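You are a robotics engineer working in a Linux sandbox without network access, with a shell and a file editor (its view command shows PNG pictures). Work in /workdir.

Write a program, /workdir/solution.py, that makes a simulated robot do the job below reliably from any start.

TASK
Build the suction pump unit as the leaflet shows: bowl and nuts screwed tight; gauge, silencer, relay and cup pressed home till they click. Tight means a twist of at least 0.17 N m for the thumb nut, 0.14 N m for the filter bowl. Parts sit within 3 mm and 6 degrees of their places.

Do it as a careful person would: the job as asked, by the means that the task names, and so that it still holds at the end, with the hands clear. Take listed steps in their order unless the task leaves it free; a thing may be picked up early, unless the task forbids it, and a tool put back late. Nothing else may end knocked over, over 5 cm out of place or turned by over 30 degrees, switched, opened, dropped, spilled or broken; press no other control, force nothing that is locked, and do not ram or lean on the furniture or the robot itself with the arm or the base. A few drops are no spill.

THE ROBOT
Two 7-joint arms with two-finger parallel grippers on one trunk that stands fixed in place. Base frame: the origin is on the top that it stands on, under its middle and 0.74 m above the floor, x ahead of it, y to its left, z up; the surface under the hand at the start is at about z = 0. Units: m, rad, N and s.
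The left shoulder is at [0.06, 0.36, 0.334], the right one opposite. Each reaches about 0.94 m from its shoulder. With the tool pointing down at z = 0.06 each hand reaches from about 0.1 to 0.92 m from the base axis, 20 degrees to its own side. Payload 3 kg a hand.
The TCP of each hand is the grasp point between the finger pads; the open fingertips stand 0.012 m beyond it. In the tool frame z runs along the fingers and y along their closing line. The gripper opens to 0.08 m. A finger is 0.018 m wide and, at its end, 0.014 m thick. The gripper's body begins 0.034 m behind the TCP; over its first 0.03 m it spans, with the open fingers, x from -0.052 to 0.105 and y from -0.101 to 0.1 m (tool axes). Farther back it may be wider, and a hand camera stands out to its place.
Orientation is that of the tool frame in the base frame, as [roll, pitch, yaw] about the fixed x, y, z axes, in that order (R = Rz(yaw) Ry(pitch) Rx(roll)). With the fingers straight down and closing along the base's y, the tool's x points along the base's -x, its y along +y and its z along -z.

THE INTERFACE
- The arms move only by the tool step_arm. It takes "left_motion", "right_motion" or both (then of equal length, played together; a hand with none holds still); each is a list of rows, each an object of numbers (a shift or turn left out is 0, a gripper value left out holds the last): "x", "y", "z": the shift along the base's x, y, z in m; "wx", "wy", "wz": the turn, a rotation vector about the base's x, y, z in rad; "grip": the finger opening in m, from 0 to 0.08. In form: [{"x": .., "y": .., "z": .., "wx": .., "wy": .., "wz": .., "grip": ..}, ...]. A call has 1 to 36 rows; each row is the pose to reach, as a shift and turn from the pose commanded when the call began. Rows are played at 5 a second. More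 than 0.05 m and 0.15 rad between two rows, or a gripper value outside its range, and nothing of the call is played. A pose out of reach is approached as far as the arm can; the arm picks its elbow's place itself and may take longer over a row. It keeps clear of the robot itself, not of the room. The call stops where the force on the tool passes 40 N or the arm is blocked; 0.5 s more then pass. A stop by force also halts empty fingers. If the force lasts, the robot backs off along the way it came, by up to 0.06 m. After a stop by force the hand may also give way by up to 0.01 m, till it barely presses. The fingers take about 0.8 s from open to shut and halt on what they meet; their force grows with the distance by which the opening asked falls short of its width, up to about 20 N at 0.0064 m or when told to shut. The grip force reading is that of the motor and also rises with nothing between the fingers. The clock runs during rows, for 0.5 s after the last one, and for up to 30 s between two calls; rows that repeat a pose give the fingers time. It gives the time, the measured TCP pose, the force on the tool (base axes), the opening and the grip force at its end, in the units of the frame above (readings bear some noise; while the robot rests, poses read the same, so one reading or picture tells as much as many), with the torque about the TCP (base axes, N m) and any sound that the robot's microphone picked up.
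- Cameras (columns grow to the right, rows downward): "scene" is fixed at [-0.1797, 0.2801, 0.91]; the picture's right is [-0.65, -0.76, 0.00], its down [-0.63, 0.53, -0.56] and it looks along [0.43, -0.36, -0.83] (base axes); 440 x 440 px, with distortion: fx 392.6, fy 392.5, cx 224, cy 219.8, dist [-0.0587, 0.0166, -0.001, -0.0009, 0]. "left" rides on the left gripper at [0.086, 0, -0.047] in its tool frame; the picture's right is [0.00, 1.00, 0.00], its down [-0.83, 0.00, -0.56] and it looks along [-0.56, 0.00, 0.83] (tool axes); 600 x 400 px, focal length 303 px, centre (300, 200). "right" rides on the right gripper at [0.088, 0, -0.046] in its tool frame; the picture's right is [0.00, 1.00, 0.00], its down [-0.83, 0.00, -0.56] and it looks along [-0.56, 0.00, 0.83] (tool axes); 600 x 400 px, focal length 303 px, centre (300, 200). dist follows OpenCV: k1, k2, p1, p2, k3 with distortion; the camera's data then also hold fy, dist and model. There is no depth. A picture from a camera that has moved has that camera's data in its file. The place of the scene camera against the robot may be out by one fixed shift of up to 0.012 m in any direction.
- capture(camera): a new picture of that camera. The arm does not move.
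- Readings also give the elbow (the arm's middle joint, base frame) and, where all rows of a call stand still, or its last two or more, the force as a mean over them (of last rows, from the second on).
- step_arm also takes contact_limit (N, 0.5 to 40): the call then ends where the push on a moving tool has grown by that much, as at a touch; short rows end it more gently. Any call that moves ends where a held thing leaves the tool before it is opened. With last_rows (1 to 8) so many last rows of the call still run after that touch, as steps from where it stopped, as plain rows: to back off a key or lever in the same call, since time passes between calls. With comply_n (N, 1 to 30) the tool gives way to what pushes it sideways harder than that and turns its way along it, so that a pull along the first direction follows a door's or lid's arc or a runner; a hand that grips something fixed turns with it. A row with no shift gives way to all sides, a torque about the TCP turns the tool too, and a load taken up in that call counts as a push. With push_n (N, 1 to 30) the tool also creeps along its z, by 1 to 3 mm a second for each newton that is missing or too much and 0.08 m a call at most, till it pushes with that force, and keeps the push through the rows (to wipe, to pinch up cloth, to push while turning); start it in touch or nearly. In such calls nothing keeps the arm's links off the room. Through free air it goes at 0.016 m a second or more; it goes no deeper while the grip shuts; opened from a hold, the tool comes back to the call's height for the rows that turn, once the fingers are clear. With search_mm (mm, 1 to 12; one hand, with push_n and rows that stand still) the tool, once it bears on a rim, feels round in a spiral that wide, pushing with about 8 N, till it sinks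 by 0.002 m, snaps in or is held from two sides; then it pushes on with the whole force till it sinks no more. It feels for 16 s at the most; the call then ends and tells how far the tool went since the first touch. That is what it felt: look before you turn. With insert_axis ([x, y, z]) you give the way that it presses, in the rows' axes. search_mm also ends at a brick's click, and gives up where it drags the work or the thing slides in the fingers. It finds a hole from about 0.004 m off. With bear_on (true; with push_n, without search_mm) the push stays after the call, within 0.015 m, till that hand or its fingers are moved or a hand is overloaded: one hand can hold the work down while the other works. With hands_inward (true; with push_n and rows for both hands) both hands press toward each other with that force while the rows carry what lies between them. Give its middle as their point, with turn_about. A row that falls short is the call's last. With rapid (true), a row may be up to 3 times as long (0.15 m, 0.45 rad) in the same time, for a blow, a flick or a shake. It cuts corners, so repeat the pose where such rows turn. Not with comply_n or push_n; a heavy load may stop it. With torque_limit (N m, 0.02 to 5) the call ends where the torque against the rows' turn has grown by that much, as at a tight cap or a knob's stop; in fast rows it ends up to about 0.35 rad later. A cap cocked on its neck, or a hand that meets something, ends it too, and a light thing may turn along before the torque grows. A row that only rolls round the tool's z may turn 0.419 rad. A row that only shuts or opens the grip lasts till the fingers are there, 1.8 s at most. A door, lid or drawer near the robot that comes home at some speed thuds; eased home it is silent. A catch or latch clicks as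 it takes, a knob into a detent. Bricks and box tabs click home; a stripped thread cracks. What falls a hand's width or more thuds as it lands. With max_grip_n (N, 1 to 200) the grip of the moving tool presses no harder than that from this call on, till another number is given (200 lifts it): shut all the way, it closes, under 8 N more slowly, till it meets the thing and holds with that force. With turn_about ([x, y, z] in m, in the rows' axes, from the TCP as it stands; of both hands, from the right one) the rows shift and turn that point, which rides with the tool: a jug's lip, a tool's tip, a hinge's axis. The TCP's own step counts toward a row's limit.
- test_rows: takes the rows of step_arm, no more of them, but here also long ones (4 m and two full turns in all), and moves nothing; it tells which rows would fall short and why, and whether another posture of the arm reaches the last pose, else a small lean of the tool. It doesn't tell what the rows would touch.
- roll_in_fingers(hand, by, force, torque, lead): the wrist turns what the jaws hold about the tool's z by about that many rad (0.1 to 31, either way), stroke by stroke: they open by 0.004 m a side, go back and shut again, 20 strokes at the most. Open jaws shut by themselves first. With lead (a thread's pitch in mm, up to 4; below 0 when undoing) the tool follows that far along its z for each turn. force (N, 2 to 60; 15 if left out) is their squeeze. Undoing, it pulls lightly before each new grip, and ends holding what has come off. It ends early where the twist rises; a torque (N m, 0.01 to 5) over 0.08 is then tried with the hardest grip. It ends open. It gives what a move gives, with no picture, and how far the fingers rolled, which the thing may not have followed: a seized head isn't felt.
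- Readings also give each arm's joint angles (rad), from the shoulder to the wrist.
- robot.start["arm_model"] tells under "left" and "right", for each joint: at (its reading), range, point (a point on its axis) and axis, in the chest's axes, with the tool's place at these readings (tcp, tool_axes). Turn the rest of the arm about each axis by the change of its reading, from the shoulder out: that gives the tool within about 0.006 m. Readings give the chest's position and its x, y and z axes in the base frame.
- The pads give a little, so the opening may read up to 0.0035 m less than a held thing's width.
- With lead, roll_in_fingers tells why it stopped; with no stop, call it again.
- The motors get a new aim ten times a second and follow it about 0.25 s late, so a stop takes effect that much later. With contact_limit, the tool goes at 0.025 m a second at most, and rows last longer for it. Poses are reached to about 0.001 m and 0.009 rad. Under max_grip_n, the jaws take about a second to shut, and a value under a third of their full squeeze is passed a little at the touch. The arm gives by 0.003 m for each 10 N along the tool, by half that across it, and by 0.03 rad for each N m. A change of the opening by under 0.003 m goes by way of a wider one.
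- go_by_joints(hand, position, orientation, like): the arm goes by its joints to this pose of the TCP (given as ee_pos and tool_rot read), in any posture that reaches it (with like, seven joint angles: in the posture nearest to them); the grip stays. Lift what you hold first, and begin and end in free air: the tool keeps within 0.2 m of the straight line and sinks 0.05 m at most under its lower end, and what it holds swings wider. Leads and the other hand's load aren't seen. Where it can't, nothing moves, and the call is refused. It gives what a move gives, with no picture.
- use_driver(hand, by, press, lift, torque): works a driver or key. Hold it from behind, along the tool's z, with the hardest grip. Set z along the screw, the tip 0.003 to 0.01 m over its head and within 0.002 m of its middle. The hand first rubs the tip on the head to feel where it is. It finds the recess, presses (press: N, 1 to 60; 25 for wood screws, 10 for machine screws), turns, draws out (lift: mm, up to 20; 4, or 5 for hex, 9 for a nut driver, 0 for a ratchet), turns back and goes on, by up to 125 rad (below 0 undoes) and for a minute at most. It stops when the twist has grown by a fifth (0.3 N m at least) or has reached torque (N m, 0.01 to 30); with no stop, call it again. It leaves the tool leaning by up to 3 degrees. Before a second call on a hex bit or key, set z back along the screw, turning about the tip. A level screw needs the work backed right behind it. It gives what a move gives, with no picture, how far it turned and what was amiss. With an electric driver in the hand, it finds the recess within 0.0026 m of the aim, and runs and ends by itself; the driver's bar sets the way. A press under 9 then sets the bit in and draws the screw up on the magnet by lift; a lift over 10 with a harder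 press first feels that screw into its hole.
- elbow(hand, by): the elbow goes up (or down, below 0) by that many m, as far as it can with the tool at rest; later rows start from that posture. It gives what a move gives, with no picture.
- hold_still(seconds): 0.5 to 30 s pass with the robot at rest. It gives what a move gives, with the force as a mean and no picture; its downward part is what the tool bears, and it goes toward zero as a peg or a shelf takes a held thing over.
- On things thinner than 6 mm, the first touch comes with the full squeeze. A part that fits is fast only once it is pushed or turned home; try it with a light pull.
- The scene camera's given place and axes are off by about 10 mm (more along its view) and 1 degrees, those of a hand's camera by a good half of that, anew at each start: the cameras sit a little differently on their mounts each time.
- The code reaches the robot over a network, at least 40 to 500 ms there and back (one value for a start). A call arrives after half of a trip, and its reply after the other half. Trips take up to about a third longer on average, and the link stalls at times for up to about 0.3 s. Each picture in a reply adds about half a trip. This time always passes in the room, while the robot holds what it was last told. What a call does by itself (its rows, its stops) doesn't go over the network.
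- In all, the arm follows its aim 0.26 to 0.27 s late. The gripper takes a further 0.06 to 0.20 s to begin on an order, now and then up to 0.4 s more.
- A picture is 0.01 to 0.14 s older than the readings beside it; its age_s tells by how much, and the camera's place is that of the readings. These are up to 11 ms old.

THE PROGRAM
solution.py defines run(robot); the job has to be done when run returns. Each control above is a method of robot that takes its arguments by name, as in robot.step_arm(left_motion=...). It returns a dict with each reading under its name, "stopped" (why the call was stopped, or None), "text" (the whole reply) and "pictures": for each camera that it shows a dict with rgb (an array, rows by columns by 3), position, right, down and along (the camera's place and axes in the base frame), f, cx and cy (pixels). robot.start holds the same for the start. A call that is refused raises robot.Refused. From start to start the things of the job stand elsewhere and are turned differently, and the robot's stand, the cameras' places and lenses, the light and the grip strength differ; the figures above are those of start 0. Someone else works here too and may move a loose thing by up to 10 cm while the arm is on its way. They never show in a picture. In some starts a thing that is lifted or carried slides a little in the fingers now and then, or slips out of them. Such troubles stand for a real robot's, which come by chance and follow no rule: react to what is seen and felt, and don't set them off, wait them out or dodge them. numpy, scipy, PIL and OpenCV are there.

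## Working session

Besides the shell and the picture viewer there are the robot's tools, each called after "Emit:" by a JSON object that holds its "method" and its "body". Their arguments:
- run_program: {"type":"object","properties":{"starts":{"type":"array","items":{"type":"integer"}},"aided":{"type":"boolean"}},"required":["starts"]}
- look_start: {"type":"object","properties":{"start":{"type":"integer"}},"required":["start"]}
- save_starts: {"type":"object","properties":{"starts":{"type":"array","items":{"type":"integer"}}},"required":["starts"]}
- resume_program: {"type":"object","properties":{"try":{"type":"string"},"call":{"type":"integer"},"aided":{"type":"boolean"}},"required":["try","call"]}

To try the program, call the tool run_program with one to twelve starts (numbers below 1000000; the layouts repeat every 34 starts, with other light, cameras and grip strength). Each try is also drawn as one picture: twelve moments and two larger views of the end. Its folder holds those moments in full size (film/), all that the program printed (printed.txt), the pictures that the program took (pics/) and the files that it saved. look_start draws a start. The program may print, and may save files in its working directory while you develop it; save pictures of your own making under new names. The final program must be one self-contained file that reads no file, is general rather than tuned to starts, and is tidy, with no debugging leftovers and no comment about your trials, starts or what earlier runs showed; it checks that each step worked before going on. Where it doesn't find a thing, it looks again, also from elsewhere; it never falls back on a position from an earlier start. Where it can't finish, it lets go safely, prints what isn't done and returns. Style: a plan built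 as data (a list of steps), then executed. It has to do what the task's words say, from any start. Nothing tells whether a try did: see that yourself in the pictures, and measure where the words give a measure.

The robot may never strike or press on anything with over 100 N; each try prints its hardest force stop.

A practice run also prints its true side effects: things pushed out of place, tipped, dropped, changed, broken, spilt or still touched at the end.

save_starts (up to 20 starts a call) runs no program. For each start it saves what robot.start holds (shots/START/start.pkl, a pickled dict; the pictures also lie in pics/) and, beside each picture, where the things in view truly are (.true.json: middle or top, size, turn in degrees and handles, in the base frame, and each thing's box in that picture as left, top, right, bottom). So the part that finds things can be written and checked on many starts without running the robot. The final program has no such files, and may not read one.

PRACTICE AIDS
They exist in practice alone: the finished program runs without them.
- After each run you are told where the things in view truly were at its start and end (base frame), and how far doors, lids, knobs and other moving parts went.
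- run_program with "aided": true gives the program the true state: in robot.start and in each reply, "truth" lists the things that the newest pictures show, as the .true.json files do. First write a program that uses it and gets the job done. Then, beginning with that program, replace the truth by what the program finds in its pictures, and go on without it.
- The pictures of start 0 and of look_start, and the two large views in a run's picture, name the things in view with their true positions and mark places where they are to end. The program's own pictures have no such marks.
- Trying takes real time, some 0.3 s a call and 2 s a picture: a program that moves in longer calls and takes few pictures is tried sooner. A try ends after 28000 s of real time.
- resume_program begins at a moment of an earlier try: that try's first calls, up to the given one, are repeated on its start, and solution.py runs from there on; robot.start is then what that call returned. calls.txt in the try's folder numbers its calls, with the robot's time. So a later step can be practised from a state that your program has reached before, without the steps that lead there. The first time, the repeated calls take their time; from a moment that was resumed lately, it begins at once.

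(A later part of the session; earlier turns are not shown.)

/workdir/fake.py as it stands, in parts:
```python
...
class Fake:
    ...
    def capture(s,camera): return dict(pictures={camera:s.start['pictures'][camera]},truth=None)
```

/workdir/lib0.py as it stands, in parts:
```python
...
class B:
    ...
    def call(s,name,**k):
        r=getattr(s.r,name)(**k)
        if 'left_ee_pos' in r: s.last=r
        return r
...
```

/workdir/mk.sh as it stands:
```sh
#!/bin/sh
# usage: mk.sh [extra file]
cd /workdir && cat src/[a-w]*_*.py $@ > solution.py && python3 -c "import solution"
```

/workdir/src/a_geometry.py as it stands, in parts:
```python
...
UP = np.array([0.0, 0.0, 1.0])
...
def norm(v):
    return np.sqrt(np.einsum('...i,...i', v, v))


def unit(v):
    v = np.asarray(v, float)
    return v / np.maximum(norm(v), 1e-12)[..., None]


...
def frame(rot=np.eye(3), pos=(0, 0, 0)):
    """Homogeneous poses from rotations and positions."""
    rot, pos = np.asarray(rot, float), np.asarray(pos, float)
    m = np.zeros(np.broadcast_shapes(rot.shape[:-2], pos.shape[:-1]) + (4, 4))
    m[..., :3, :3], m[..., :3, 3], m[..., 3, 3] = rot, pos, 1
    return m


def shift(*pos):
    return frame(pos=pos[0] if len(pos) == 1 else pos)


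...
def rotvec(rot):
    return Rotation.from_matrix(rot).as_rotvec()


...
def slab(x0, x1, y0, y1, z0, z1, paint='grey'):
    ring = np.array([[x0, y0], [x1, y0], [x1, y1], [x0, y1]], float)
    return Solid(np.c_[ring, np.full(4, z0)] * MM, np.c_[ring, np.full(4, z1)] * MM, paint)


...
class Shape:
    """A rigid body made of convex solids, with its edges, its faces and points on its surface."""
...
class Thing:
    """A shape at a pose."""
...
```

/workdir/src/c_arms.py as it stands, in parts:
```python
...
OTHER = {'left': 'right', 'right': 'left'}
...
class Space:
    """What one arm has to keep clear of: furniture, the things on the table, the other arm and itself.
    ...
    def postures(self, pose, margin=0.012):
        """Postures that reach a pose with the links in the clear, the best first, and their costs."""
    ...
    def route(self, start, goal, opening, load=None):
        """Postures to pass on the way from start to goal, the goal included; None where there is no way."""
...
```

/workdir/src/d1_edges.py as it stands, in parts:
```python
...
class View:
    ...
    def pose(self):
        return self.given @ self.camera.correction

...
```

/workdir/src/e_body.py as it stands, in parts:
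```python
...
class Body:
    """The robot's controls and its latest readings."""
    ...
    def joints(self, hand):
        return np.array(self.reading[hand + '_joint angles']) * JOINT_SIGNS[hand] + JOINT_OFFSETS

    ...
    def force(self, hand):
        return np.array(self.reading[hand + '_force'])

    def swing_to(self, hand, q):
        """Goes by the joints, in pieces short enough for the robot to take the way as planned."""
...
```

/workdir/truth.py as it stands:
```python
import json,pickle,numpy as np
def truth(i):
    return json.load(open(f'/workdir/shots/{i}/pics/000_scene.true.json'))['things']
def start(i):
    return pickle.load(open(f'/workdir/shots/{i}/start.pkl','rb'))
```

```bash
cd /workdir; cat src/d3_find.py src/d4_room.py; cat dev.py
```

```text
# ---------------------------------------------------------------- finding the parts

BOARD_TOP = 0.008


def lattice(*axes):
    return np.array(list(product(*axes)), float)


def ticks(reach, step):
    return np.arange(-round(reach / step), round(reach / step) + 1) * step


@cache
def stances(kind):
    """The poses in which a part may rest on a level face, with its middle above the origin."""
    rots = []
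    for tilt in kind.tilts:
        level = tilt in (0, 180)
        span = 360 / (kind.sides or 360) if level else 180 if tilt == 90 and kind.flips else 360
        rots += [turn(2, np.radians(bearing)) @ turn(1, np.radians(tilt)) for bearing in np.arange(0, span, 15)]
    rots = np.array(rots)
    origins = -rots @ kind.shape.middle
    origins[:, 2] = -(kind.shape.corners @ rots[:, 2].T).min(0)
    return frame(rots, origins)


def facing(view, poses, kind):
    """The poses of a round part, spun about its axis to show the camera the same side always."""
    if kind.sides:
        return poses
    eye = np.einsum('nji,nj->ni', poses[:, :3, :3], view.eye - poses[:, :3, 3])
    return poses @ spin(np.arctan2(eye[:, 1], eye[:, 0]))


def search(kind, views, poses, offsets, count=1):
    """The poses, each moved by its best offset, that all the views show best, and their likeness."""
    middle = apply(poses, [kind.shape.middle]).mean((0, 1))
    total = np.ones((len(poses), len(offsets)))
    for view in views:
        shifts = np.rint(view.project(middle + offsets) - view.project(middle)).astype(int).clip(-PAD, PAD)
        shifts, index = np.unique(shifts, axis=0, return_inverse=True)
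        total *= likeness(view, kind.shape, facing(view, poses, kind), shifts)[:, index.ravel()] + 0.01
    best = np.argsort(-total.max(1))[:count]
    return shift(offsets[total[best].argmax(1)]) @ poses[best], total[best].max(1) ** (1 / len(views))


def merit(thing, views):
    """How well the views bear out a thing at its pose, from 0 to 1."""
    scores = []
    for view in views:
        paint, _, clear = (part[0, 0] for part in scan(view, thing.shape, thing.pose[None]))
        match = Match(view, thing, 1.5, pitch=2.0)
        scores.append(paint * clear * (match.weight * np.exp(-match.miss ** 2)).sum() / (len(match.miss) + 3))
    return float(np.exp(np.log(np.array(scores) + 0.01).mean()))


def patches(view, paint, least, greatest):
    """The middles of the patches of a paint whose radius, on the table, lies between two sizes in millimetres."""
    layer = layers(view)[LAYERS[paint], PAD:-PAD, PAD:-PAD]
    mask = cv2.morphologyEx((layer > 130).astype(np.uint8), cv2.MORPH_CLOSE, np.ones((3, 3)))
    depth = cv2.distanceTransform(mask, cv2.DIST_L2, 3)
    v, u = np.nonzero((depth == cv2.dilate(depth, np.ones((7, 7)))) & (depth > 1.5))
    uv = np.c_[u, v] + 0.5
    spots = view.on_level(uv, 0.02)
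    pixel = ((spots - view.eye) @ view.pose[:3, 2]) / view.focal
    radius, kept = depth[v, u] * pixel, []
    for k in np.argsort(-radius):
        if radius[k] > least * MM and pixel[k] < 0.0018 and all(
                norm(spots[k] - spots[j]) > max(0.01, 1.3 * radius[j]) for j in kept):
            kept.append(k)
    return uv[[k for k in kept if radius[k] < greatest * MM]]


def sightings(view, name, allowed):
    """Parts of one kind that a picture may show, each with its merit. allowed() tells which places to try."""
    kind, found = KINDS[name], []
    for paint, sizes in kind.marks.items():
        uvs = patches(view, paint, *sizes)
        anchors = apply(stances(kind), [kind.shape.centre_of(paint)])[:, 0]
        slack = 0.04 if kind.shape.radius > 0.05 else 0.012
        offsets = lattice(ticks(slack, 0.003), ticks(slack, 0.003), [0])
        for uv in uvs[allowed(view.on_level(uvs, 0.02))]:
            spots = view.on_level(np.tile(uv, (len(anchors), 1)), anchors[:, 2:] + BOARD_TOP / 2)
            poses, scores = search(kind, [view], shift(spots - anchors) @ stances(kind), offsets, 2)
            for pose in poses[scores > 0.12]:
                thing = fit(Thing(name, kind.shape, pose), [view], (3, 2, 1.5), prior=(pose, [1, 1, 0.003, 0.2, 0.2, 1]))
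                found.append((merit(thing, [view]), thing))
    return found


def flipped(thing):
    """A part whose ends are alike, counted from its other end."""
    over, middle = turn(0, np.pi), thing.shape.middle
    return thing.at(thing.pose @ frame(over, middle - over @ middle))


def levelled(thing):
    """A part set flat on its foot on the table or a board, or None if it is far from that."""
    rot = swing(thing.axis, UP) @ thing.pose[:3, :3]
    pose = frame(rot, thing.centre - rot @ thing.shape.middle)
    level = min((0, BOARD_TOP), key=lambda z: abs(z - pose[2, 3]))
    if angle_between(thing.axis, UP) > 0.3 or abs(level - pose[2, 3]) > 0.004:
        return None
    pose[2, 3] = level
    return thing.at(pose)


def polish(thing, views, freedom=FREE, occluders=()):
    """A part fitted to the pictures, after a search for its spin and then again from near its place."""
    kind = KINDS[thing.name]
    thing = fit(thing, views, (4, 3, 2), freedom, occluders)
    spins = np.arange(0, 2 * np.pi / kind.sides, 0.06) if kind.sides else [0.0]
    offsets = lattice(*[ticks(0.002, 0.001)] * 3) * freedom[:3]
    pose = search(kind, views, thing.pose @ spin(spins), np.unique(offsets, axis=0))[0][0]
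    return fit(thing.at(pose), views, (2, 1.5, 1.5), freedom, occluders)


def study(name, views, centre, occluders=(), reach=0.012):
    """The pose of a part near a point that some close pictures bear out best, and its merit."""
    kind = KINDS[name]
    poses = stances(kind).copy()
    poses[:, :3, 3] += centre - apply(poses, [kind.shape.middle])[:, 0]
    rough = search(kind, views, poses, lattice(*[ticks(reach, 0.004)] * 3), 24)[0]
    results = []
    for pose in search(kind, views, rough, lattice(*[ticks(0.003, 0.0015)] * 3), 6)[0]:
        thing = polish(Thing(name, kind.shape, pose), views, FREE, occluders)
        thing = flipped(thing) if kind.flips and thing.axis[2] < 0 else thing
        sunk = max(0, -thing.cloud()[:, 2].min() - 0.001)
        results.append((merit(thing, views) * (1 + 0.05 * thing.axis[2] ** 9) * np.exp(-sunk / 0.01), thing))
    for thing in [flat for _, thing in sorted(results, key=first, reverse=True) if (flat := levelled(thing))][:2]:
        thing = polish(thing, views, FLAT, occluders)
        results.append((1.2 * merit(thing, views), thing))
    return max(results, key=first)


# ---------------------------------------------------------------- finding the large things

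def locate(thing, views, low, high, step=0.04, allowed=None):
    """Where on the table a large thing stands, between two corners of (x, y, yaw), searched from coarse to fine."""
    steps = np.array([step, step, step / thing.shape.radius])
    cells = lattice(*[np.arange(a, b + s / 2, s) for a, b, s in zip(low, high, steps)])
    if allowed:
        cells = cells[allowed(np.c_[cells[:, :2], np.zeros(len(cells))])]
    while True:
        poses = frame(turn(2, cells[:, 2]), np.c_[cells[:, :2], np.zeros(len(cells))])
        evidence = np.zeros(len(cells))
        for view in views:
            uv = view.project(apply(poses, [thing.shape.middle])[:, 0])
            near = np.flatnonzero((np.abs(uv - view.centre) < view.centre + 80).all(1))
            for part in np.array_split(near, len(near) // 1000 + 1) if len(near) else ():
                paint, edges, clear = scan(view, thing.shape, poses[part], thinning=3 if steps[0] > 0.008 else 1)
                evidence[part] += (paint + clear / 2 + min(1.5, 0.008 / steps[0]) * (edges - 0.2) - 0.6)[:, 0]
        if steps[0] < 0.003:
            return thing.at(poses[evidence.argmax()])
        best, steps = cells[np.argsort(-evidence)[:int(8 + 1500 * steps[0])]], steps / 2
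        cells = np.unique((best[:, None] + lattice(*[(-1, 0, 1)] * 3) * steps).reshape(-1, 3).round(6), axis=0)


def agreement(thing, views, occluders=()):
    """The share of a thing's edges in view that the pictures show where they should be."""
    matches = [Match(view, thing, 2, occluders, pitch=5) for view in views]
    return sum((m.weight * np.exp(-m.miss ** 2 / 2)).sum() for m in matches) / (sum(len(m.miss) for m in matches) + 20)


def relocate(thing, views, reach, swivel):
    """A large thing sought near its pose, so far to either side and so far turned."""
    place = np.r_[thing.pose[:2, 3], np.arctan2(thing.pose[1, 0], thing.pose[0, 0])]
    margin = np.array([reach, reach, swivel])
    return locate(thing, views, place - margin, place + margin, reach / 3)


def calibrate(chassis, views):
    """The chassis's pose, found together with the corrections of the cameras from pictures all round it."""
    cameras = list({view.camera: None for view in views})
    matches = []
    for view in views:
        alone = fit(relocate(chassis, [view], 0.03, 0.1), [view], (8, 6, 5, 4, 3, 2, 2))
        if agreement(alone, [view]) > 0.4:
            matches.append(Match(view, alone, 2))
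    for reach in (50, 50, 20, 10, 5, 2):
        for match in matches:
            match.reach = reach
        chassis = solve(chassis, matches, FLAT, cameras)
    return fit(chassis, views, (3, 2, 2, 1.5), FLAT, cameras=cameras)


def wall_foot(views):
    """The y of the line where the side wall meets the table, or None if the pictures show no such line."""
    xs, ys = np.arange(0.0, 0.5, 0.006), np.arange(-1.3, -0.46, 0.001)
    points = lattice(xs, ys, [0])
    strength, count = np.zeros(len(ys)), np.full(len(ys), 1e-6)
    for view in views:
        light = np.log(sample(view.fine, view.project(points)).sum(1) + 5000.0).reshape(len(xs), -1)
        fall = cv2.GaussianBlur(-np.gradient(light, axis=1), (0, 0), 1.5)
        seen = view.shows(points, (FEET,)).reshape(len(xs), -1)
        rows = seen.sum(0) > 0.6 * len(xs)
        strength[rows] += np.nanpercentile(np.where(seen, -fall, np.nan)[:, rows], 25, axis=0)
        count[rows] += 1
    strength /= count
    return ys[strength.argmax()], strength.max(), np.sort(strength[np.abs(ys - ys[strength.argmax()]) > 0.03])[-1]


import os
os.environ["OMP_NUM_THREADS"]=os.environ["OPENBLAS_NUM_THREADS"]="1"
import numpy as np,cv2,glob,json,os,pickle,sys,time
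np.set_printoptions(precision=3,suppress=True,linewidth=200)
for f in sorted(glob.glob('/workdir/src/[a-w]*_*.py')): exec(compile(open(f).read(),f,'exec'))
from viz import runpics,load,grid
import truth as TR
def draw(view,things,S=2,occ=True,crop=None,gain=1.3,col=(0,255,0),flip=True):
    im=cv2.resize(cv2.convertScaleAbs(view.rgb[...,::-1],alpha=gain),None,fx=S,fy=S,interpolation=cv2.INTER_CUBIC)
    for t in things:
        p=outline(view,t,[o for o in things if o is not t] if occ else (),pitch=4/S)[0]
        for u,v in np.floor(view.project(apply(t.pose,p))*S).astype(int): im[v,u]=col
    if crop is not None:
        u,v=np.clip((view.project(crop[0])*S).astype(int),0,view.size*S);r=int(crop[1])
        im=cv2.copyMakeBorder(im,r,r,r,r,0)[v:v+2*r,u:u+2*r]
    return im[::-1,::-1].copy() if flip else im
def dimfit(build,par,items,reaches,free,prior=2.0,verbose=True):
    """items: list of [Thing, views, dof mask, occluders]"""
    keys=list(free)
    for reach in reaches:
        sh=Shape(*build(par),spacing=1);dsh=[]
        for k in keys:
            e=.01;s=Shape(*build({**par,k:par[k]+e}),spacing=1)
            if len(s.tail)!=len(sh.tail): e=-.01;s=Shape(*build({**par,k:par[k]+e}),spacing=1)
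            dsh.append(((s.tail-sh.tail)/e,(s.head-sh.head)/e))
        N=len(keys)+6*len(items);H=np.zeros((N,N));g=np.zeros(N);E=[]
        for i,(t,vs,mask,occ) in enumerate(items):
            t.shape=sh
            for v in vs:
                m=Match(v,t,reach,occ,2);e=m.edges
                if len(e)<10: continue
                X,sl,miss,w=m.equations(t.pose)
                J=np.zeros((len(X),N));f=(norm(m.points-sh.tail[e])/norm(sh.head-sh.tail)[e])[:,None]
                for j,(a,b) in enumerate(dsh): J[:,j]=(((a[e]*(1-f)+b[e]*f)@t.pose[:3,:3].T)*sl).sum(1)
                o=len(keys)+6*i;J[:,o:o+6]=np.c_[sl,np.cross(X-t.centre,sl)]*mask
                H+=J.T@(J*w[:,None]);g+=J.T@(w*miss);E.append(np.sqrt((w*miss**2).sum()/(w.sum()+1e-9)))
        x=np.linalg.solve(H+np.diag(np.r_[np.full(len(keys),1/prior**2),np.tile([1e4]*3+[5]*3,len(items))]),g)
        for j,k in enumerate(keys): par[k]+=x[j]
        for i,(t,*_) in enumerate(items): t.pose=nudged(t.pose,x[len(keys)+6*i:][:6],t.centre)
    if verbose: print('rms',np.round(np.mean(E),2),{k:round(float(par[k]),2) for k in keys})
    return par
def crop(view,X,r,S=4,gain=1.4):
    return draw(view,[],S=S,crop=(np.array(X,float),r*S),gain=gain)
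def shots(i):
    m=load(f'/workdir/data/{i}/meta.pkl')
    for k,s in enumerate(m['shots']):
        s['pic']['rgb']=cv2.imread(f'/workdir/data/{i}/v{k:02d}.png')[...,::-1].copy();s['k']=k
    return m
DATA=[0,1,3,5,8,11,14,15,21,26,28,30]
def tpose(t): return frame(turn(2,np.radians(t['yaw'])),np.array(t['centre'])-[0,0,t['size'][2]/2])
def views(i,cal=True):
    m=shots(i);C={h:Camera(h) for h in HANDS}
    if cal:
        for h in HANDS: C[h].correction=load('/workdir/data/cal.pkl')[i][h]
    V=[]
    for s in m['shots']:
        v=View(s['pic'],C[s['cam']]);v.tag=s['tag'];v.k=s['k'];v.truth=s['truth'];v.state=s['state'];V.append(v)
    T={}
    for t in m['things']: T.setdefault(t['name'],[]).append(t)
    return V,C,T
```

```bash
cd /workdir; cat src/x_collect.py; cat t17.py; cat fake.py; ls data data/0; ls runs | tail -5
```

```text
import pickle,time
def camera_poses(target,distance,headings,tilts,leans=(0,)):
    h,t,l=np.array(list(product(headings,tilts,leans))).T
    R=turn(2,h)@turn(0,l)@turn(1,0.598-t)@DOWN
    return frame(R,np.array(target)-R@(MOUNT[:3,2]*distance+MOUNT[:3,3]))
def run(robot):
    b=Body(robot);LOG=open('log.txt','w')
    def log(*a): print(*a,file=LOG,flush=True)
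    T=[]
    def note(r):
        for t in r.get('truth') or []:
            if 'size' not in t: continue
            old=[u for u in T if u['name']==t['name'] and (norm(np.array(u['centre'])-t['centre'])<.02 or not('nut' in t['name'] or 'plug' in t['name']))]
            for u in old: T.remove(u)
            T.append(t)
    note(robot.start)
    def get(n): return [t for t in T if t['name']==n]
    def tpose(t): return frame(turn(2,np.radians(t['yaw'])),np.array(t['centre'])-[0,0,t['size'][2]/2])
    py=get('clamp plate')[0]['centre'][1];wy=py-0.67
    ch=Thing('c',CHASSIS,tpose(get('pump chassis')[0]))
    wedge=Solid(np.array([[.47,-1.2,0],[.9,-1.2,0],[.9,py+.15,0],[.47,py+.15,0]]),np.array([[.66,-1.2,.32],[.9,-1.2,.32],[.9,py+.15,.32],[.66,py+.15,.32]]),'white')
    furn=[Thing('wall',Shape(slab(-1000,1000,-2000,wy*1000,0,1500),slab(740,1000,-2000,2000,0,1500),wedge,slab(450,700,py*1e3+100,2000,0,110),spacing=1))]
    low=Thing('low',Shape(slab(-100,700,-1200,600,0,50),spacing=1))
    def space(h): return Space(h,b.limits[h],furn,[ch],b.joints(OTHER[h]))
    def travel(h,qs):
        s=space(h);s.furniture=furn+[low]
        for q in qs[:4]:
            way=s.route(b.joints(h),q,0.08)
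            if way is None: log('no route');continue
            try:
                for v in way: b.swing_to(h,v)
            except Trouble as e: log(e,np.round(q,2),s.arm_gap(q[None]));continue
            return True
    def goto(h,poses,pen=None,target=None):
        if abs(b.joints(OTHER[h])-RESTS[OTHER[h]]).max()>.4: travel(OTHER[h],[RESTS[OTHER[h]]])
        s=space(h);s.furniture=furn+[low];best=[]
        pen=np.zeros(len(poses)) if pen is None else pen
        if target is not None:
            eyes=(poses@MOUNT)[:,:3,3];X=np.tile(target,(len(poses),1))
            pen=pen+100*(FEET.shape.hides(eyes,X)|POLE.shape.hides(eyes,X))
        pen=pen+100*(s.hand_gap(poses,0.08)<.02)
        for k in np.argsort(pen+.15*angle_between(poses[:,:3,0],b.pose(h)[:3,0])):
            if pen[k]>50 or len(best)>=6: break
            q,c=s.postures(poses[k],0.02)
            if len(q):
                c=c+0.3*np.abs(q-b.joints(h)).max(1)+pen[k]
                best.append((c.min(),q[c.argmin()]))
        if travel(h,[q for c,q in sorted(best,key=lambda e:e[0])]): return True
        log('cannot',h,poses[0][:3,3].round(2));return False
    shots=[]
    def snap(h,tag):
        r=robot.capture(camera=h);note(r);p=dict(r['pictures'][h])
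        cv2.imwrite(f'v{len(shots):02d}.png',p.pop('rgb')[...,::-1])
        shots.append(dict(tag=tag,cam=h,pic=p,truth=r.get('truth'),state={k:v for k,v in b.reading.items() if k not in('pictures','truth')}))
        return True
    def look(h,tag,*a):
        return goto(h,*a) and snap(h,tag)
    t0=time.time();ALL=np.arange(12)*np.pi/6
    def pref(P,t):
        return 2*np.abs(angle_between(-(P@MOUNT)[:,:3,2],UP)-t)
    def survey(h,x,y,hd=ALL):
        P=camera_poses((x,y,0),.35,hd,(0,-.25,.25,.5,.7),(0,.35,-.35));look(h,'survey',P,pref(P,0),(x,y,.02))
    def around(h,tag,c,dists,n,tilt,dirs):
        for k in range(n):
            P=np.vstack([camera_poses(c,d,ALL,(.1,.35,.6,.85),(0,.4,-.4)) for d in dists]);A=(P@MOUNT)[:,:3,2]
            pen=pref(P,tilt)+8*(norm((P@MOUNT)[:,:3,3]-c)-dists[0])
            for a in dirs: pen+=3*np.maximum(0,.9-angle_between(A,a[:3,2]))+np.maximum(0,1.2-angle_between(P[:,:3,1],a[:3,0]))
            if not look(h,tag,P,pen,c): return k
            dirs.append(b.pose(h)@MOUNT)
        return n
    try:
        for h in HANDS: snap(h,'start')
        look('right','wall',camera_poses((.3,-.6,0),.45,[-QUARTER],(.7,.85)))
        look('right','leaflet',camera_poses((.5,-.2,0),.45,[0],(.5,.6)))
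        c=ch.centre-[0,0,.02]
        around('right','chassis',c,(.23,.28,.34),4,.55,[])
        y=-.1
        while y>wy+.05:
            survey('right',.37,y,[0,-.5,-QUARTER]);y-=.3
        survey('right',.12,-.15);survey('right',.12,max(wy+.08,-.6))
        if wy<-.8: survey('right',.12,wy+.15)
        rest=[]
        def small(t): return t['name'] in SHAPES
        for t in [t for t in T if small(t) and t['centre'][1]<-.05]:
            dirs=[];n=around('right','close '+t['name'],np.array(t['centre']),(.16,.2,.25),2,.6,dirs)
            if n<2: rest.append((t,2-n,dirs))
        survey('left',.37,.18,[0]);survey('left',.12,.13)
        look('left','panel',camera_poses((.48,py+.28,0),.3,[0,.5,-.5],(.5,.7)))
        around('left','chassis',c,(.23,.28,.34,.42),4,.55,[])
        for t,n,dirs in rest+[(t,2,[]) for t in T if small(t) and t['centre'][1]>=-.05]:
            around('left','close '+t['name'],np.array(t['centre']),(.16,.2,.25),n,.6,dirs)
    finally:
        pickle.dump(dict(shots=shots,things=T,arm=robot.start['arm_model']),open('meta.pkl','wb'))
        print('real %.0f cpu %.0f'%(time.time()-t0,time.process_time()))
from dev import *
def yaw(P): return np.degrees(np.arctan2(P[1,0],P[0,0]))
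def err(t,P): return f"{norm((t.pose-P)[:2,3])*1e3:.0f}mm {(yaw(t.pose)-yaw(P)+180)%360-180:.0f}d"
def room(T):
    r=min(T['red plug'],key=lambda t:t['centre'][1])['centre'];py=T['clamp plate'][0]['centre'][1]
    return np.array([r[0],r[1]-(.072 if r[1]-py>.24 else 0),0])
cal=load('data/cal.pkl')
for i in DATA:
    V,C,T=views(i,False);o=room(T);r=[];t0=time.time()
    y,s,s2=wall_foot([v for v in V if v.tag=='wall']);r.append(f'wall {(y-o[1])*1e3:.0f} {s*1e3:.1f}/{s2*1e3:.1f}')
    vs=[v for v in V if v.tag in('wall','leaflet')]
    ch=locate(Thing('c',CHASSIS),vs,(.1,-.8,-np.pi),(.5,.2,np.pi));r.append('ch '+err(ch,cal[i]['chassis']));t1=time.time()
    ch=calibrate(ch,[v for v in V if v.tag=='chassis']);r.append(err(ch,cal[i]['chassis'])+' %.1f'%max(norm((C[h].correction-cal[i][h])[:3,3])*1e3 for h in HANDS));t2=time.time()
    vs=[v for v in V if v.tag in('wall','leaflet','survey','start','panel')]
    y,s,s2=wall_foot(vs);r.append(f'wall {(y-o[1])*1e3:.0f} {s*1e3:.1f}/{s2*1e3:.1f}')
    def go(n,sh,lo,hi,P,**k):
        t=fit(locate(Thing(n,sh),vs,lo,hi,**k),vs,(4,3,2),FLAT);r.append(f"{n} {err(t,P) if P is not None else '?'} {agreement(t,vs):.2f}");return t
    go('leaf',LEAFLET,(.52,-.9,-1.85),(.76,.2,-1.3),tpose(T['leaflet'][0]) if 'leaflet' in T else None)
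    go('panel',PANEL,(.35,-.4,0),(.6,.5,0),shift(o+[.065,-.048,0]),step=.02)
    b=go('large',LARGE_BOARD,(.1,-.9,-np.pi),(.5,.3,np.pi),tpose(T['large parts board'][0]))
    go('small',SMALL_BOARD,(.1,-.9,-np.pi),(.5,.3,np.pi),tpose(T['small parts board'][0]),allowed=lambda X:b.distance(X)>.05)
    print(i,*r,'t %.1f %.1f %.1f'%(t1-t0,t2-t1,time.time()-t2),sep=' | ')
"""Kinematic stand-in for the robot, for dry runs."""
from dev import *
class Fake:
    class Refused(Exception): pass
    def __init__(s,i):
        s.start=TR.start(i);s.start['truth']=TR.truth(i);s.r={k:v for k,v in s.start.items() if k!='pictures'};s.n=0
    def q(s,h): return np.array(s.r[h+'_joint angles'])*JOINT_SIGNS[h]+JOINT_OFFSETS
    def set(s,h,q):
        P=forward(h,q)[7];s.r=dict(s.r);s.n+=1
        s.r.update({h+'_joint angles':((q-JOINT_OFFSETS)*JOINT_SIGNS[h]).tolist(),h+'_ee_pos':P[:3,3].tolist(),h+'_tool_rot':Rotation.from_matrix(P[:3,:3]).as_euler('xyz').tolist(),'stopped':None,'text':''})
        return s.r
    def go_by_joints(s,hand,position,orientation,like): return s.set(hand,np.array(like)*JOINT_SIGNS[hand]+JOINT_OFFSETS)
    def capture(s,camera): return dict(pictures={camera:s.start['pictures'][camera]},truth=None)
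data:
0
1
11
14
15
21
26
28
3
30
5
8
cal.pkl
paints.pkl
poses.pkl
upright.pkl

data/0:
meta.pkl
v00.png
v01.png
v02.png
v03.png
v04.png
v05.png
v06.png
v07.png
v08.png
v09.png
v10.png
v11.png
v12.png
v13.png
v14.png
v15.png
v16.png
v17.png
v18.png
v19.png
v20.png
v21.png
v22.png
v23.png
v24.png
v25.png
v26.png
v27.png
v28.png
v29.png
v30.png
v31.png
v32.png
v33.png
v34.png
v35.png
v36.png
v37.png
v38.png
v39.png
v40.png
v41.png
v42.png
v43.png
v44.png
012_start28
012_start3
012_start30
012_start5
012_start8
```

```bash
cd /workdir; cat src/x_exp1.py src/x_exp2.py; cat truth.py viz.py; ls shots/0 shots/0/pics; cat shots/0/pics/*scene*.true.json | head -c 2500
```

```text
import pickle,time
def aim(target,dist,heading,tilt):
    R=turn(2,heading)@turn(1,0.598-tilt)@DOWN
    c=np.array(target)-R@MOUNT[:3,2]*dist
    return frame(R,c-R@MOUNT[:3,3])
def run(robot):
    b=Body(robot);LOG=open('log.txt','w')
    def log(*a): print(*a,file=LOG,flush=True)
    def tpose(t): return frame(turn(2,np.radians(t['yaw'])),np.array(t['centre'])-[0,0,t['size'][2]/2])
    tr=[t for t in robot.start['truth'] if 'size' in t]
    ch=Thing('c',CHASSIS,tpose([t for t in tr if t['name']=='pump chassis'][0]))
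    parts=[Thing(t['name'],SHAPES[t['name']],tpose(t)) for t in tr if t['name'] in SHAPES]
    wy=[t for t in parts if t.name=='clamp plate'][0].centre[1]-0.67
    L=[t for t in tr if t['name']=='leaflet'][0]
    wedge=Solid(np.array([[-.25,-.109,0],[.25,-.109,0],[.25,.109,0],[-.25,.109,0]]),np.array([[-.25,.09,.32],[.25,.09,.32],[.25,.109,.32],[-.25,.109,.32]]),'white')
    furn=[Thing('wall',Shape(slab(-1000,1000,-2000,wy*1000,0,1500),slab(740,1000,-2000,2000,0,1500),spacing=1)),Thing('l',Shape(wedge,spacing=1),tpose(L))]
    shots=[]
    def space(h,skip=None): return Space(h,b.limits[h],furn,[ch]+[p for p in parts if p is not skip],b.joints(OTHER[h]))
    def goto(h,poses,skip=None,load=None):
        s=space(h,skip);best=[];poses=np.array(poses)
        for k,(P,g) in enumerate(zip(poses,s.hand_gap(poses,b.opening(h)))):
            if g<0.01: continue
            q,c=s.postures(P,0.015)
            if len(q):
                c=c+0.3*np.abs(q-b.joints(h)).max(1)+0.05*k
                best.append((c.min(),q[c.argmin()]))
        for c,q in sorted(best,key=lambda e:e[0])[:3]:
            way=s.route(b.joints(h),q,b.opening(h),load)
            if way is None: log('no route');continue
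            try:
                for v in way: b.swing_to(h,v)
            except Trouble as e: log(e);continue
            return True
        log('cannot',h,poses[0][:3,3].round(2));return False
    def st(h,r,tag):
        P=apply(inv(ch.pose),b.pose(h)[:3,3])*1e3
        extra=[l for l in r['text'].split('\n') if not l.startswith(('left_','right_','clock','chest','truth','{','[',' ','stopped in')) and 'joints allow' not in l]
        log(' ',tag,'t%.0f'%b.reading['clock'],P.round(1),'F',b.force(h),'T',b.reading[h+'_wrist_torque'],'op',b.opening(h),b.reading[h+'_grasp_force'],'|',(r['stopped'] or '').split('; the comm')[0].replace('stopped in','').replace('the force on the tool changed by as much as was asked','TOUCH'),'|',' '.join(extra)[:420],{k:v for k,v in r.items() if not k.startswith(('left','right','chest')) and k not in('text','pictures','truth','clock','stopped')})
    def move(h,T,grip=None,step=0.03,extra=0,tag=None,**k):
        T0=b.pose(h);d=T[:3,3]-T0[:3,3];w=rotvec(T[:3,:3]@T0[:3,:3].T)
        n=max(1,int(np.ceil(max(norm(d)/step,norm(w)/0.12))));rows=[]
        for i in list(range(1,n+1))+[n]*extra:
            row=dict(zip(['x','y','z','wx','wy','wz'],map(float,np.r_[d,w]*i/n)))
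            if grip is not None: row['grip']=grip
            rows.append(row)
        r=b.call('step_arm',**{h+'_motion':rows},**k)
        if tag or r['stopped']: st(h,r,tag)
        return r
    def still(h,tag,n=1,grip=None,**k):
        r=b.call('step_arm',**{h+'_motion':[{'x':0.} if grip is None else {'grip':grip}]*n},**k)
        if tag: st(h,r,tag)
    def snap(h,tag,name=None,near=None):
        r=robot.capture(camera=h)
        shots.append(dict(tag=tag,cam=h,pic=r['pictures'][h],truth=r.get('truth'),state={k:v for k,v in b.reading.items() if k not in('pictures','truth')}))
        c=[t for t in r.get('truth') or [] if t['name']==name]
        if c:
            t=min(c,key=lambda t:norm(t['centre']-near))
            log('    truth',tag,(apply(inv(ch.pose),tpose(t)[:3,3])*1e3).round(1),'yaw',t['yaw'],'tilt',t['tilt'],)
            return t
    PLAN=[('rubber pad',NEST,8,13,40,4),('vacuum pump',NEST,20,46,28,4),('clamp plate',NEST,47,7,46,2),('thumb nut',STUD_A,51,13.5,24,0),('thumb nut',STUD_B,51,13.5,24,0),
      ('valve coil',VALVE,37,22,28,0),('filter element',FILTER,33,22,19,0),('thumb nut',VALVE,67,13.5,24,0),('filter bowl',FILTER,26,38,34,0),
      ('bronze silencer',VENT,18,34,16,0),('vacuum gauge',PORT,16,34,42,0),('suction cup',BARB,33,24,26,0),('relay',SOCKET,14,26,26,4)]
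    PARK={'left':frame(DOWN,(.3,.42,.32)),'right':frame(DOWN,(.3,max(-.45,wy+.14),.32))}
    done=[]
    try:
      for name,at,z,gz,w,sym in PLAN:
        log('==',name)
        opts=[];op=min(.08,w*MM+.02)
        for p in parts:
            if p.name!=name or p in done: continue
            for h in HANDS:
                s=Space(h,b.limits[h],furn,[ch]+[o for o in parts if o is not p],None)
                ys=np.arange(0,360,{0:30,4:90,2:180}[sym]);G=spin(np.radians(ys))@frame(DOWN,(.0,0,gz*MM))
                site=ch.pose@shift(at[0]*MM,at[1]*MM,z*MM)
                def best(Ps,o):
                    out=[]
                    for k,(P,g) in enumerate(zip(Ps,s.hand_gap(Ps,o,table=False))):
                        if g<(0.001 if name!='rubber pad' or o==op else -1): continue
                        q,c=s.postures(P)
                        if len(q): out.append((c[0]+max(0,1-g/.01),k))
                    return min(out) if out else None
                a=best(p.pose@G,op)
                if a is None: continue
                S=site@spin(np.radians(ys))
                c=best(S@G[a[1]],w*MM+.006)
                if c: opts.append((a[0]+c[0],h,p,G[a[1]],S[c[1]]))
        if not opts: log('no option');continue
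        _,h,p,G,S=min(opts,key=lambda e:e[0]);done.append(p);log(h)
        if norm(b.pose(OTHER[h])[:3,3]-PARK[OTHER[h]][:3,3])>.02: goto(OTHER[h],[PARK[OTHER[h]]])
        if not goto(h,[shift(0,0,d)@p.pose@G for d in(.06,.08,.1)]): continue
        still(h,None,grip=op)
        t=snap(h,'hover '+name,name,p.centre)
        if t and norm(t['centre']-p.centre)>.002:
            log('MOVED');p.pose=tpose(t);move(h,shift(0,0,.1)@b.pose(h));goto(h,[shift(0,0,.08)@p.pose@G])
        move(h,shift(0,0,.02)@p.pose@G)
        move(h,p.pose@G,tag='down',contact_limit=5)
        snap(h,'around '+name)
        still(h,'close',grip=0.0)
        move(h,shift(0,0,.1)@b.pose(h),tag='lift')
        snap(h,'held '+name,name,b.pose(h)[:3,3])
        load=apply(inv(G),p.shape.corners)
        top={'rubber pad':27,'vacuum pump':27,'clamp plate':80,'valve coil':82,'filter bowl':63}.get(name,z+20)
        H=shift(0,0,(top-z+8)*MM)
        if not goto(h,[shift(0,0,d)@H@S@G for d in (.04,.07)],p,load): break
        t=snap(h,'over '+name,name,b.pose(h)[:3,3])
        if t and norm(t['centre']-b.pose(h)[:3,3])>.04: log('LOST');still(h,None,grip=.08);continue
        if t: G=inv(frame((b.pose(h)@inv(G))[:3,:3],tpose(t)[:3,3]))@b.pose(h);log('  G',G[:3,3]*1e3)
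        E=[]
        for k in range(4):
            move(h,H@S@G);D=inv(H@S@G)@b.pose(h);E.append(np.r_[D[:3,3]*1e3,rotvec(D[:3,:3])*1e3].round(1).tolist())
        log('  settle',E)
        snap(h,'above '+name,name,b.pose(h)[:3,3])
        move(h,shift(0,0,-.004)@S@G,tag='insert',contact_limit=4,step=.004)
        snap(h,'touch '+name,name,b.pose(h)[:3,3])
        click=name in('relay','suction cup','vacuum gauge','bronze silencer')
        still(h,'search',n=5,push_n=20 if click else 8,search_mm=4)
        snap(h,'pushed '+name,name,b.pose(h)[:3,3])
        if click:
            still(h,'push',n=10,push_n=28)
            snap(h,'pushed2 '+name,name,b.pose(h)[:3,3])
        if name in('thumb nut','filter bowl'):
            for k in range(3):
                r=b.call('roll_in_fingers',hand=h,by=25,torque=0.25,lead=1.0 if name=='thumb nut' else 2.,force=15);st(h,r,'roll')
                snap(h,'rolled '+name,name,b.pose(h)[:3,3])
        still(h,'open',grip=w*MM+.008)
        move(h,shift(0,0,.07)@b.pose(h),tag='up')
        p.pose=S
        snap(h,'after '+name,name,p.centre)
    finally:
        pickle.dump(dict(shots=shots,start=robot.start),open('data.pkl','wb'))
import pickle,time
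def run(robot):
    b=Body(robot);LOG=open('log.txt','w')
    def log(*a): print(*a,file=LOG,flush=True)
    def tpose(t): return frame(turn(2,np.radians(t['yaw'])),np.array(t['centre'])-[0,0,t['size'][2]/2])
    tr=[t for t in robot.start['truth'] if 'size' in t]
    ch=Thing('c',CHASSIS,tpose([t for t in tr if t['name']=='pump chassis'][0]))
    parts=[Thing(t['name'],SHAPES[t['name']],tpose(t)) for t in tr if t['name'] in SHAPES]
    wy=[t for t in parts if t.name=='clamp plate'][0].centre[1]-0.67
    L=[t for t in tr if t['name']=='leaflet'][0]
    wedge=Solid(np.array([[-.25,-.109,0],[.25,-.109,0],[.25,.109,0],[-.25,.109,0]]),np.array([[-.25,.09,.32],[.25,.09,.32],[.25,.109,.32],[-.25,.109,.32]]),'white')
    furn=[Thing('wall',Shape(slab(-1000,1000,-2000,wy*1000,0,1500),slab(740,1000,-2000,2000,0,1500),spacing=1)),Thing('l',Shape(wedge,spacing=1),tpose(L))]
    seed=int(abs(b.joints('left')[0])*1000)+int(abs(ch.centre[0])*1e3);rng=np.random.default_rng(seed)
    D=[];TR=[]
    def space(h): return Space(h,b.limits[h],furn,[ch]+parts,b.joints(OTHER[h]))
    def go(h,q):
        P=forward(h,q)[7];q0=b.joints(h);msg=None
        try: msg=b.call('go_by_joints',hand=h,position=P[:3,3].tolist(),orientation=Rotation.from_matrix(P[:3,:3]).as_euler('xyz').tolist(),like=((q-JOINT_OFFSETS)*JOINT_SIGNS[h]).tolist())['stopped'];ok=True
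        except Trouble as e: ok=False;msg=str(e)
        D.append(dict(h=h,q0=q0,q=q,q1=b.joints(h),o=b.joints(OTHER[h]),ok=ok,msg=msg,text=b.reading['text'] if ok else ''))
        return ok
    home={'left':np.array([0.5,-0.6,0,-2.0,0,1.5,0.]),'right':np.array([0.0,-0.6,0,-2.0,0,1.5,0.])}
    def route(h,q):
        way=space(h).route(b.joints(h),q,.08)
        for v in way or []:
            if not go(h,v): return False
        return way is not None
    t0=time.time()
    for h in HANDS: route(h,home[h])
    for h,centre,dur in (('right',BASES['right'],200),('left',BASES['right'],100),('left',np.zeros(3),50),('right',np.zeros(3),50),('left',BASES['left'],50)):
        t1=time.time()+dur;s=space(h)
        while time.time()<t1:
            a=rng.uniform(-1.8,1.8);r=rng.uniform(.1,.27)
            R=rotmat(np.r_[rng.normal(0,.3,2),0])@turn(2,rng.uniform(-np.pi,np.pi))@DOWN
            P=frame(R,centre+[r*np.cos(a),r*np.sin(a),rng.uniform(.02,.14)])
            if s.hand_gap(P[None],.08)[0]<.004: continue
            Q=inverse(h,P,np.arange(b.limits[h][0,6],b.limits[h][1,6],.05)).reshape(-1,7);Q=Q[s.joint_room(Q)>0.005]
            if not len(Q): continue
            Q=Q[np.argsort(s.strain(Q))[:30]];Q=Q[s.arm_gap(Q)>0.003]
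            if not len(Q): continue
            q=Q[int(len(Q)*rng.random()**2)]
            q0=b.joints(h);line=np.linspace(q0,q,40)
            if min(s.arm_gap(line).min(),s.hand_gap(forward(h,line)[:,7],.08).min())<0.003: continue
            P0=b.pose(h);row=dict(zip(['x','y','z','wx','wy','wz'],map(float,np.r_[P[:3,3]-P0[:3,3],rotvec(P[:3,:3]@P0[:3,:3].T)])))
            try: r=robot.test_rows(**{h+'_motion':[row]});TR.append(dict(h=h,q0=q0,q=q,o=b.joints(OTHER[h]),r={k:v for k,v in r.items() if k!='truth'}))
            except robot.Refused as e: log(e)
            back=[q0]
            for f in (.4,.7,.85,.93,1):
                v=q0+f*(q-q0)
                if not go(h,v): break
                back.append(v)
            if len(back)>1:
                for v in ([back[2]] if len(back)>3 else [])+[home[h]]:
                    if not go(h,v): log('stuck')
    pickle.dump((D,TR),open('data.pkl','wb'))
import json,pickle,numpy as np
def truth(i):
    return json.load(open(f'/workdir/shots/{i}/pics/000_scene.true.json'))['things']
def start(i):
    return pickle.load(open(f'/workdir/shots/{i}/start.pkl','rb'))
import numpy as np,cv2
def proj(p,X):
    X=np.atleast_2d(X)-p['position']
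    z=X@p['along'];x=X@p['right']/z;y=X@p['down']/z
    if 'dist' in p:
        k1,k2,p1,p2,_=p['dist'];r=x*x+y*y;g=1+k1*r+k2*r*r
        x,y=x*g+2*p1*x*y+p2*(r+2*x*x),y*g+p1*(r+2*y*y)+2*p2*x*y
    return np.c_[x*p['f']+p['cx'],y*p.get('fy',p['f'])+p['cy']]
def ray(p,uv):
    uv=np.atleast_2d(np.array(uv,float))
    x=(uv[:,0]-p['cx'])/p['f'];y=(uv[:,1]-p['cy'])/p.get('fy',p['f'])
    if 'dist' in p:
        u=cv2.undistortPoints(np.c_[x,y][:,None],np.eye(3),np.array(p['dist'],float))[:,0];x,y=u.T
    d=x[:,None]*p['right']+y[:,None]*p['down']+p['along']
    return d/np.linalg.norm(d,axis=1)[:,None]
def onplane(p,uv,z=0):
    d=ray(p,uv);return p['position']+d*((z-p['position'][2])/d[:,2])[:,None]
def ortho(p,x0,x1,y0,y1,z=0,res=0.001):
    xs=np.arange(x1,x0,-res);ys=np.arange(y1,y0,-res)
    X,Y=np.meshgrid(xs,ys,indexing='ij')
    P=np.c_[X.ravel(),Y.ravel(),np.full(X.size,z)]
    uv=proj(p,P).astype(np.float32);uv[(P-p['position'])@p['along']<0.01]=-10
    uv=uv.reshape(*X.shape,2)
    return cv2.remap(p['rgb'][...,::-1].copy(),uv[...,0],uv[...,1],cv2.INTER_CUBIC)
def circ(c,r,n=40):
    t=np.linspace(0,2*np.pi,n);return np.array(c)+r*np.c_[np.cos(t),np.sin(t),0*t]
def boxl(lo,hi):
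    c=[np.array([x,y,z]) for x in (lo[0],hi[0]) for y in (lo[1],hi[1]) for z in (lo[2],hi[2])]
    return [np.array([c[i],c[j]]) for i in range(8) for j in range(i) if bin(i^j).count('1')==1]
def overlay(p,lines,S=3,col=(0,255,0)):
    im=cv2.resize(p['rgb'][...,::-1],None,fx=S,fy=S,interpolation=cv2.INTER_CUBIC)
    for l in lines:
        cv2.polylines(im,[np.round((proj(p,l)*S-.5)*16).astype(np.int32)],False,col,1,cv2.LINE_AA,4)
    return im
def grid(ims,n):
    h=max(i.shape[0] for i in ims);w=max(i.shape[1] for i in ims)
    ims=[cv2.copyMakeBorder(i,0,h-i.shape[0],0,w-i.shape[1],0) for i in ims]
    ims+=[ims[0]*0]*(-len(ims)%n)
    return np.vstack([np.hstack(ims[k:k+n]) for k in range(0,len(ims),n)])
import pickle,glob
def load(f): return pickle.load(open(f,'rb'))
def bgr(p,gain=1.0): return cv2.convertScaleAbs(p['rgb'][...,::-1],alpha=gain)
import json,os
def runpics(d,cams=('left','right')):
    out=[]
    for f in sorted(glob.glob(f'/workdir/runs/{d}/pics/*.png')):
        n=os.path.basename(f)[:-4];cam=n.split('_')[1]
        if cam not in cams: continue
        p={k:(np.array(v) if isinstance(v,list) else v) for k,v in json.load(open(f[:-4]+'.json')).items()}
        p['rgb']=cv2.imread(f)[...,::-1].copy();p['cam']=cam;p['n']=int(n.split('_')[0]);out.append(p)
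    return out
shots/0:
pics
start.pkl

shots/0/pics:
000_left.json
000_left.png
000_left.true.json
000_right.json
000_right.png
000_right.true.json
000_scene.json
000_scene.png
000_scene.true.json
{"time_s": 0.0, "things": [{"name": "pump chassis", "centre": [0.261, -0.126, 0.041], "size": [0.24, 0.15, 0.082], "yaw": -86.0, "tilt": 0, "foot_top_z": [0.0, 0.082], "box": [186, 189, 286, 273]}, {"name": "rubber pad", "centre": [0.021, 0.151, 0.006], "size": [0.04, 0.04, 0.012], "yaw": 150.0, "tilt": 0, "foot_top_z": [0.0, 0.012], "box": [206, 351, 226, 373]}, {"name": "vacuum pump", "centre": [0.106, 0.16, 0.03], "size": [0.04, 0.04, 0.06], "yaw": -146.0, "tilt": 0, "foot_top_z": [0.0, 0.06], "box": [178, 323, 201, 347]}, {"name": "clamp plate", "centre": [0.385, 0.128, 0.023], "size": [0.124, 0.046, 0.005], "yaw": -88.0, "tilt": 0, "foot_top_z": [0.02, 0.025], "box": [110, 228, 158, 267]}, {"name": "filter element", "centre": [0.366, -0.443, 0.009], "size": [0.019, 0.019, 0.03], "yaw": -2.0, "tilt": 90, "foot_top_z": [-0.004, 0.021], "box": [284, 148, 295, 157]}, {"name": "valve coil", "centre": [0.292, -0.369, 0.023], "size": [0.028, 0.028, 0.03], "yaw": 57.0, "tilt": 0, "foot_top_z": [0.008, 0.038], "box": [286, 167, 296, 180]}, {"name": "thumb nut", "centre": [0.325, 0.113, 0.015], "size": [0.024, 0.024, 0.013], "yaw": -98.0, "tilt": 0, "foot_top_z": [0.008, 0.021], "box": [148, 256, 157, 265]}, {"name": "thumb nut", "centre": [0.28, 0.083, 0.015], "size": [0.024, 0.024, 0.013], "yaw": 155.0, "tilt": 0, "foot_top_z": [0.008, 0.021], "box": [167, 261, 176, 270]}, {"name": "thumb nut", "centre": [0.256, 0.277, 0.007], "size": [0.024, 0.024, 0.013], "yaw": -77.0, "tilt": 0, "foot_top_z": [0.0, 0.013], "box": [107, 315, 118, 322]}, {"name": "filter bowl", "centre": [0.109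, -0.144, 0.024], "size": [0.036, 0.035, 0.048], "yaw": -139.0, "tilt": 0, "foot_top_z": [0.0, 0.048], "box": [273, 247, 289, 268]}, {"name": "vacuum gauge", "centre": [0.418, -0.301, 0.014], "size": [0.042, 0.042, 0.041], "yaw": -41.0, "tilt": 54, "foot_top_z": [-0.021, 0.049], "box": [237, 154, 251, 170]}, {"name": "bronze silencer", "centre": [0.168, -0.449, 0.008], "size": [0.016, 0.016, 0.044], "yaw": 123.0, "tilt": 90, "foot_top_z": [-0.003, 0.019], "box": [332, 184, 342, 191]}, {"name": "relay", "centre": [0.422, -0.102, 0.016], "size": [0.026, 0.026, 0.032], "yaw": 37.0, "tilt": 0, "foot_top_z": [0.0, 0.032], "box": [188, 188, 200, 203]}, {"name": "suction cup", "centre": [0.387, -0.497, 0.014], "size": [0.026, 0.025, 0.028], "yaw": -135.0, "tilt": 0, "foot_top_z": [0.0, 0.028], "box": [293, 134, 302, 145]}, {"name": "leaflet", "centre": [0.596, -0.185, 0.154], "size": [0.5, 0.
```

View /workdir/start0/pics/000_scene.png

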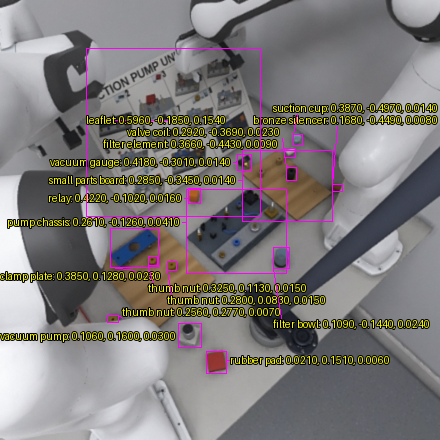

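```bash
cd /workdir; grep -h roll runs/0*/log.txt | head -12 | cut -c1-420; cat > src/x_exp3.py <<'E'
def run(robot):
    b=Body(robot);LOG=open('log.txt','w')
    def log(*a): print(*a,file=LOG,flush=True)
    furn=[Thing('wall',Shape(slab(-1000,1000,-2000,-530,0,1500),slab(600,1000,-2000,2000,0,330),slab(-100,700,-1200,600,0,100),spacing=1))]
    def space(h): return Space(h,b.limits[h],furn,[],b.joints(OTHER[h]))
    def goto(h,P):
        s=space(h);qs,c=s.postures(P)
        for q in qs[:3]:
            way=s.route(b.joints(h),q,.05)
            if way is None: log('no route');continue
            try:
                for v in way: b.swing_to(h,v)
                return True
            except Trouble as e: log(e)
        log('cannot',h,len(qs))
    def rows(h,T,grip):
        T0=b.pose(h);d=T[:3,3]-T0[:3,3];w=rotvec(T[:3,:3]@T0[:3,:3].T)
        n=max(1,int(np.ceil(max(norm(d)/.01,norm(w)/0.12))))
        return {h+'_motion':[dict(zip(['x','y','z','wx','wy','wz','grip'],map(float,np.r_[np.r_[d,w]*i/n,grip]))) for i in range(1,n+1)]}
    def move(h,T,grip,**k):
        t=b.call('test_rows',**rows(h,T,grip));r=b.call('step_arm',**rows(h,T,grip),**k)
        log(h,'miss',((b.pose(h)-T)[:3,3]*1e3).round(1),b.force(h),'TEST',t['text'][:200].replace('\n',' '),'|',r['stopped'],'|',[l for l in r['text'].split('\n') if not l.startswith(('left_','right_','clock','chest','truth','{','[',' ')) and 'joints allow' not in l])
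    def tool(z,x,p):
        z=unit(z);x=unit(x-z*(z@x));return frame(np.c_[x,np.cross(z,x),z],p)
    C=np.array([.35,0,.3]);zr,zl=unit([0,1,-1]),unit([0,-1,-1]);Y=np.array([0,1.,0]);X=np.array([1.,0,0])
    for name,A,B,wa,wb in [
        ('parallel',tool(zr,-Y,C),tool(zl,Y,C-.026*zl),.028,.04),
        ('crossed',tool(zr,-Y,C-.006*zr),tool(zl,X,C-.024*zl),.028,.036),
        ('opposite parallel',tool(Y,UP,C-.014*Y),tool(-Y,UP,C+.014*Y),.028,.04),
        ('opposite crossed',tool(Y,UP,C-.003*Y),tool(-Y,X,C+.003*Y),.024,.034)]:
        log('==',name)
        if goto('right',A@shift(0,0,-.1)) and goto('left',B@shift(0,0,-.12)):
            move('right',A,wa);move('left',B@shift(0,0,-.04),wb);move('left',B,wb,contact_limit=5)
            robot.capture(camera='left');robot.capture(camera='right')
            move('left',B,wb-.01);move('left',B@shift(0,0,-.12),wb);move('right',A@shift(0,0,-.1),wa)
E
./mk.sh src/x_exp3.py
```

```text
  roll t165 [-99.8  46.7  93.6] F [ 0.  -0.6  0.7] T [0.03, 0.01, 0.02] op 0.0 30.6 | the grip shut on nothing | stops so far: 1, the hardest at 40 N fingers rolled: 2.618 strokes: 2 stopped: the grip shut on nothing {'stops so far': '1, the hardest at 40 N', 'fingers rolled': 2.618, 'strokes': 2}
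    truth rolled thumb nut [-131.1   -2.7   57.5] yaw 13.0 tilt 17 [([0.318, -0.122, 0.041], -89.0)]
  roll t168 [-99.8  46.7  93.6] F [-0.4  0.2 -0.3] T [-0.01, 0.0, -0.01] op 0.0 30.6 | the jaws are shut, and hold nothing | stops so far: 1, the hardest at 40 N fingers rolled: 0.0 strokes: 0 stopped: the jaws are shut, and hold nothing {'stops so far': '1, the hardest at 40 N', 'fingers rolled': 0.0, 'strokes': 0}
    truth rolled thumb nut [-131.1   -2.7   57.5] yaw 13.0 tilt 17 [([0.318, -0.122, 0.041], -89.0)]
  roll t170 [-99.8  46.7  93.6] F [0.  0.5 0.2] T [-0.04, 0.02, 0.0] op 0.0 30.1 | the jaws are shut, and hold nothing | stops so far: 1, the hardest at 40 N fingers rolled: 0.0 strokes: 0 stopped: the jaws are shut, and hold nothing {'stops so far': '1, the hardest at 40 N', 'fingers rolled': 0.0, 'strokes': 0}
    truth rolled thumb nut [-131.1   -2.7   57.5] yaw 13.0 tilt 17 [([0.318, -0.122, 0.041], -89.0)]
  roll t268 [ 0.  42.5 65.4] F [ 0.1 -0.3  0.2] T [0.01, 0.01, 0.03] op 0.0349 0.0 | None | stops so far: 2, the hardest at 40 N fingers rolled: 18.151 strokes: 7 {'stops so far': '2, the hardest at 40 N', 'fingers rolled': 18.151, 'strokes': 7}
    truth rolled thumb nut [-0.3 42.  50.5] yaw 49.0 tilt 0 [([0.318, -0.122, 0.041], -89.0)]
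  roll t330 [ 0.1 42.3 61.5] F [-1.2  0.  -0.6] T [-0.03, -0.01, -0.01] op 0.0349 0.0 | None | stops so far: 2, the hardest at 40 N fingers rolled: 15.708 strokes: 6 {'stops so far': '2, the hardest at 40 N', 'fingers rolled': 15.708, 'strokes': 6}
    truth rolled thumb nut [-0.3 42.  48.5] yaw -131.0 tilt 0 [([0.318, -0.122, 0.041], -89.0)]
  roll t368 [ 0.1 42.4 61.1] F [ 0.   0.  -0.3] T [0.0, 0.0, -0.03] op 0.0346 0.0 | the twist at the wrist rose to the torque asked for | stops so far: 2, the hardest at 40 N fingers rolled: 5.376 strokes: 4 stopped: the twist at the wrist rose to the torque asked for {'stops so far': '2, the hardest at 40 N', 'fingers rolled': 5.376, 'strokes': 4}
    truth rolled thumb nut [-0.3 42.  47.5] yaw 10.0 tilt 0 [([0.318, -0.122, 0.041], -89.0)]
```

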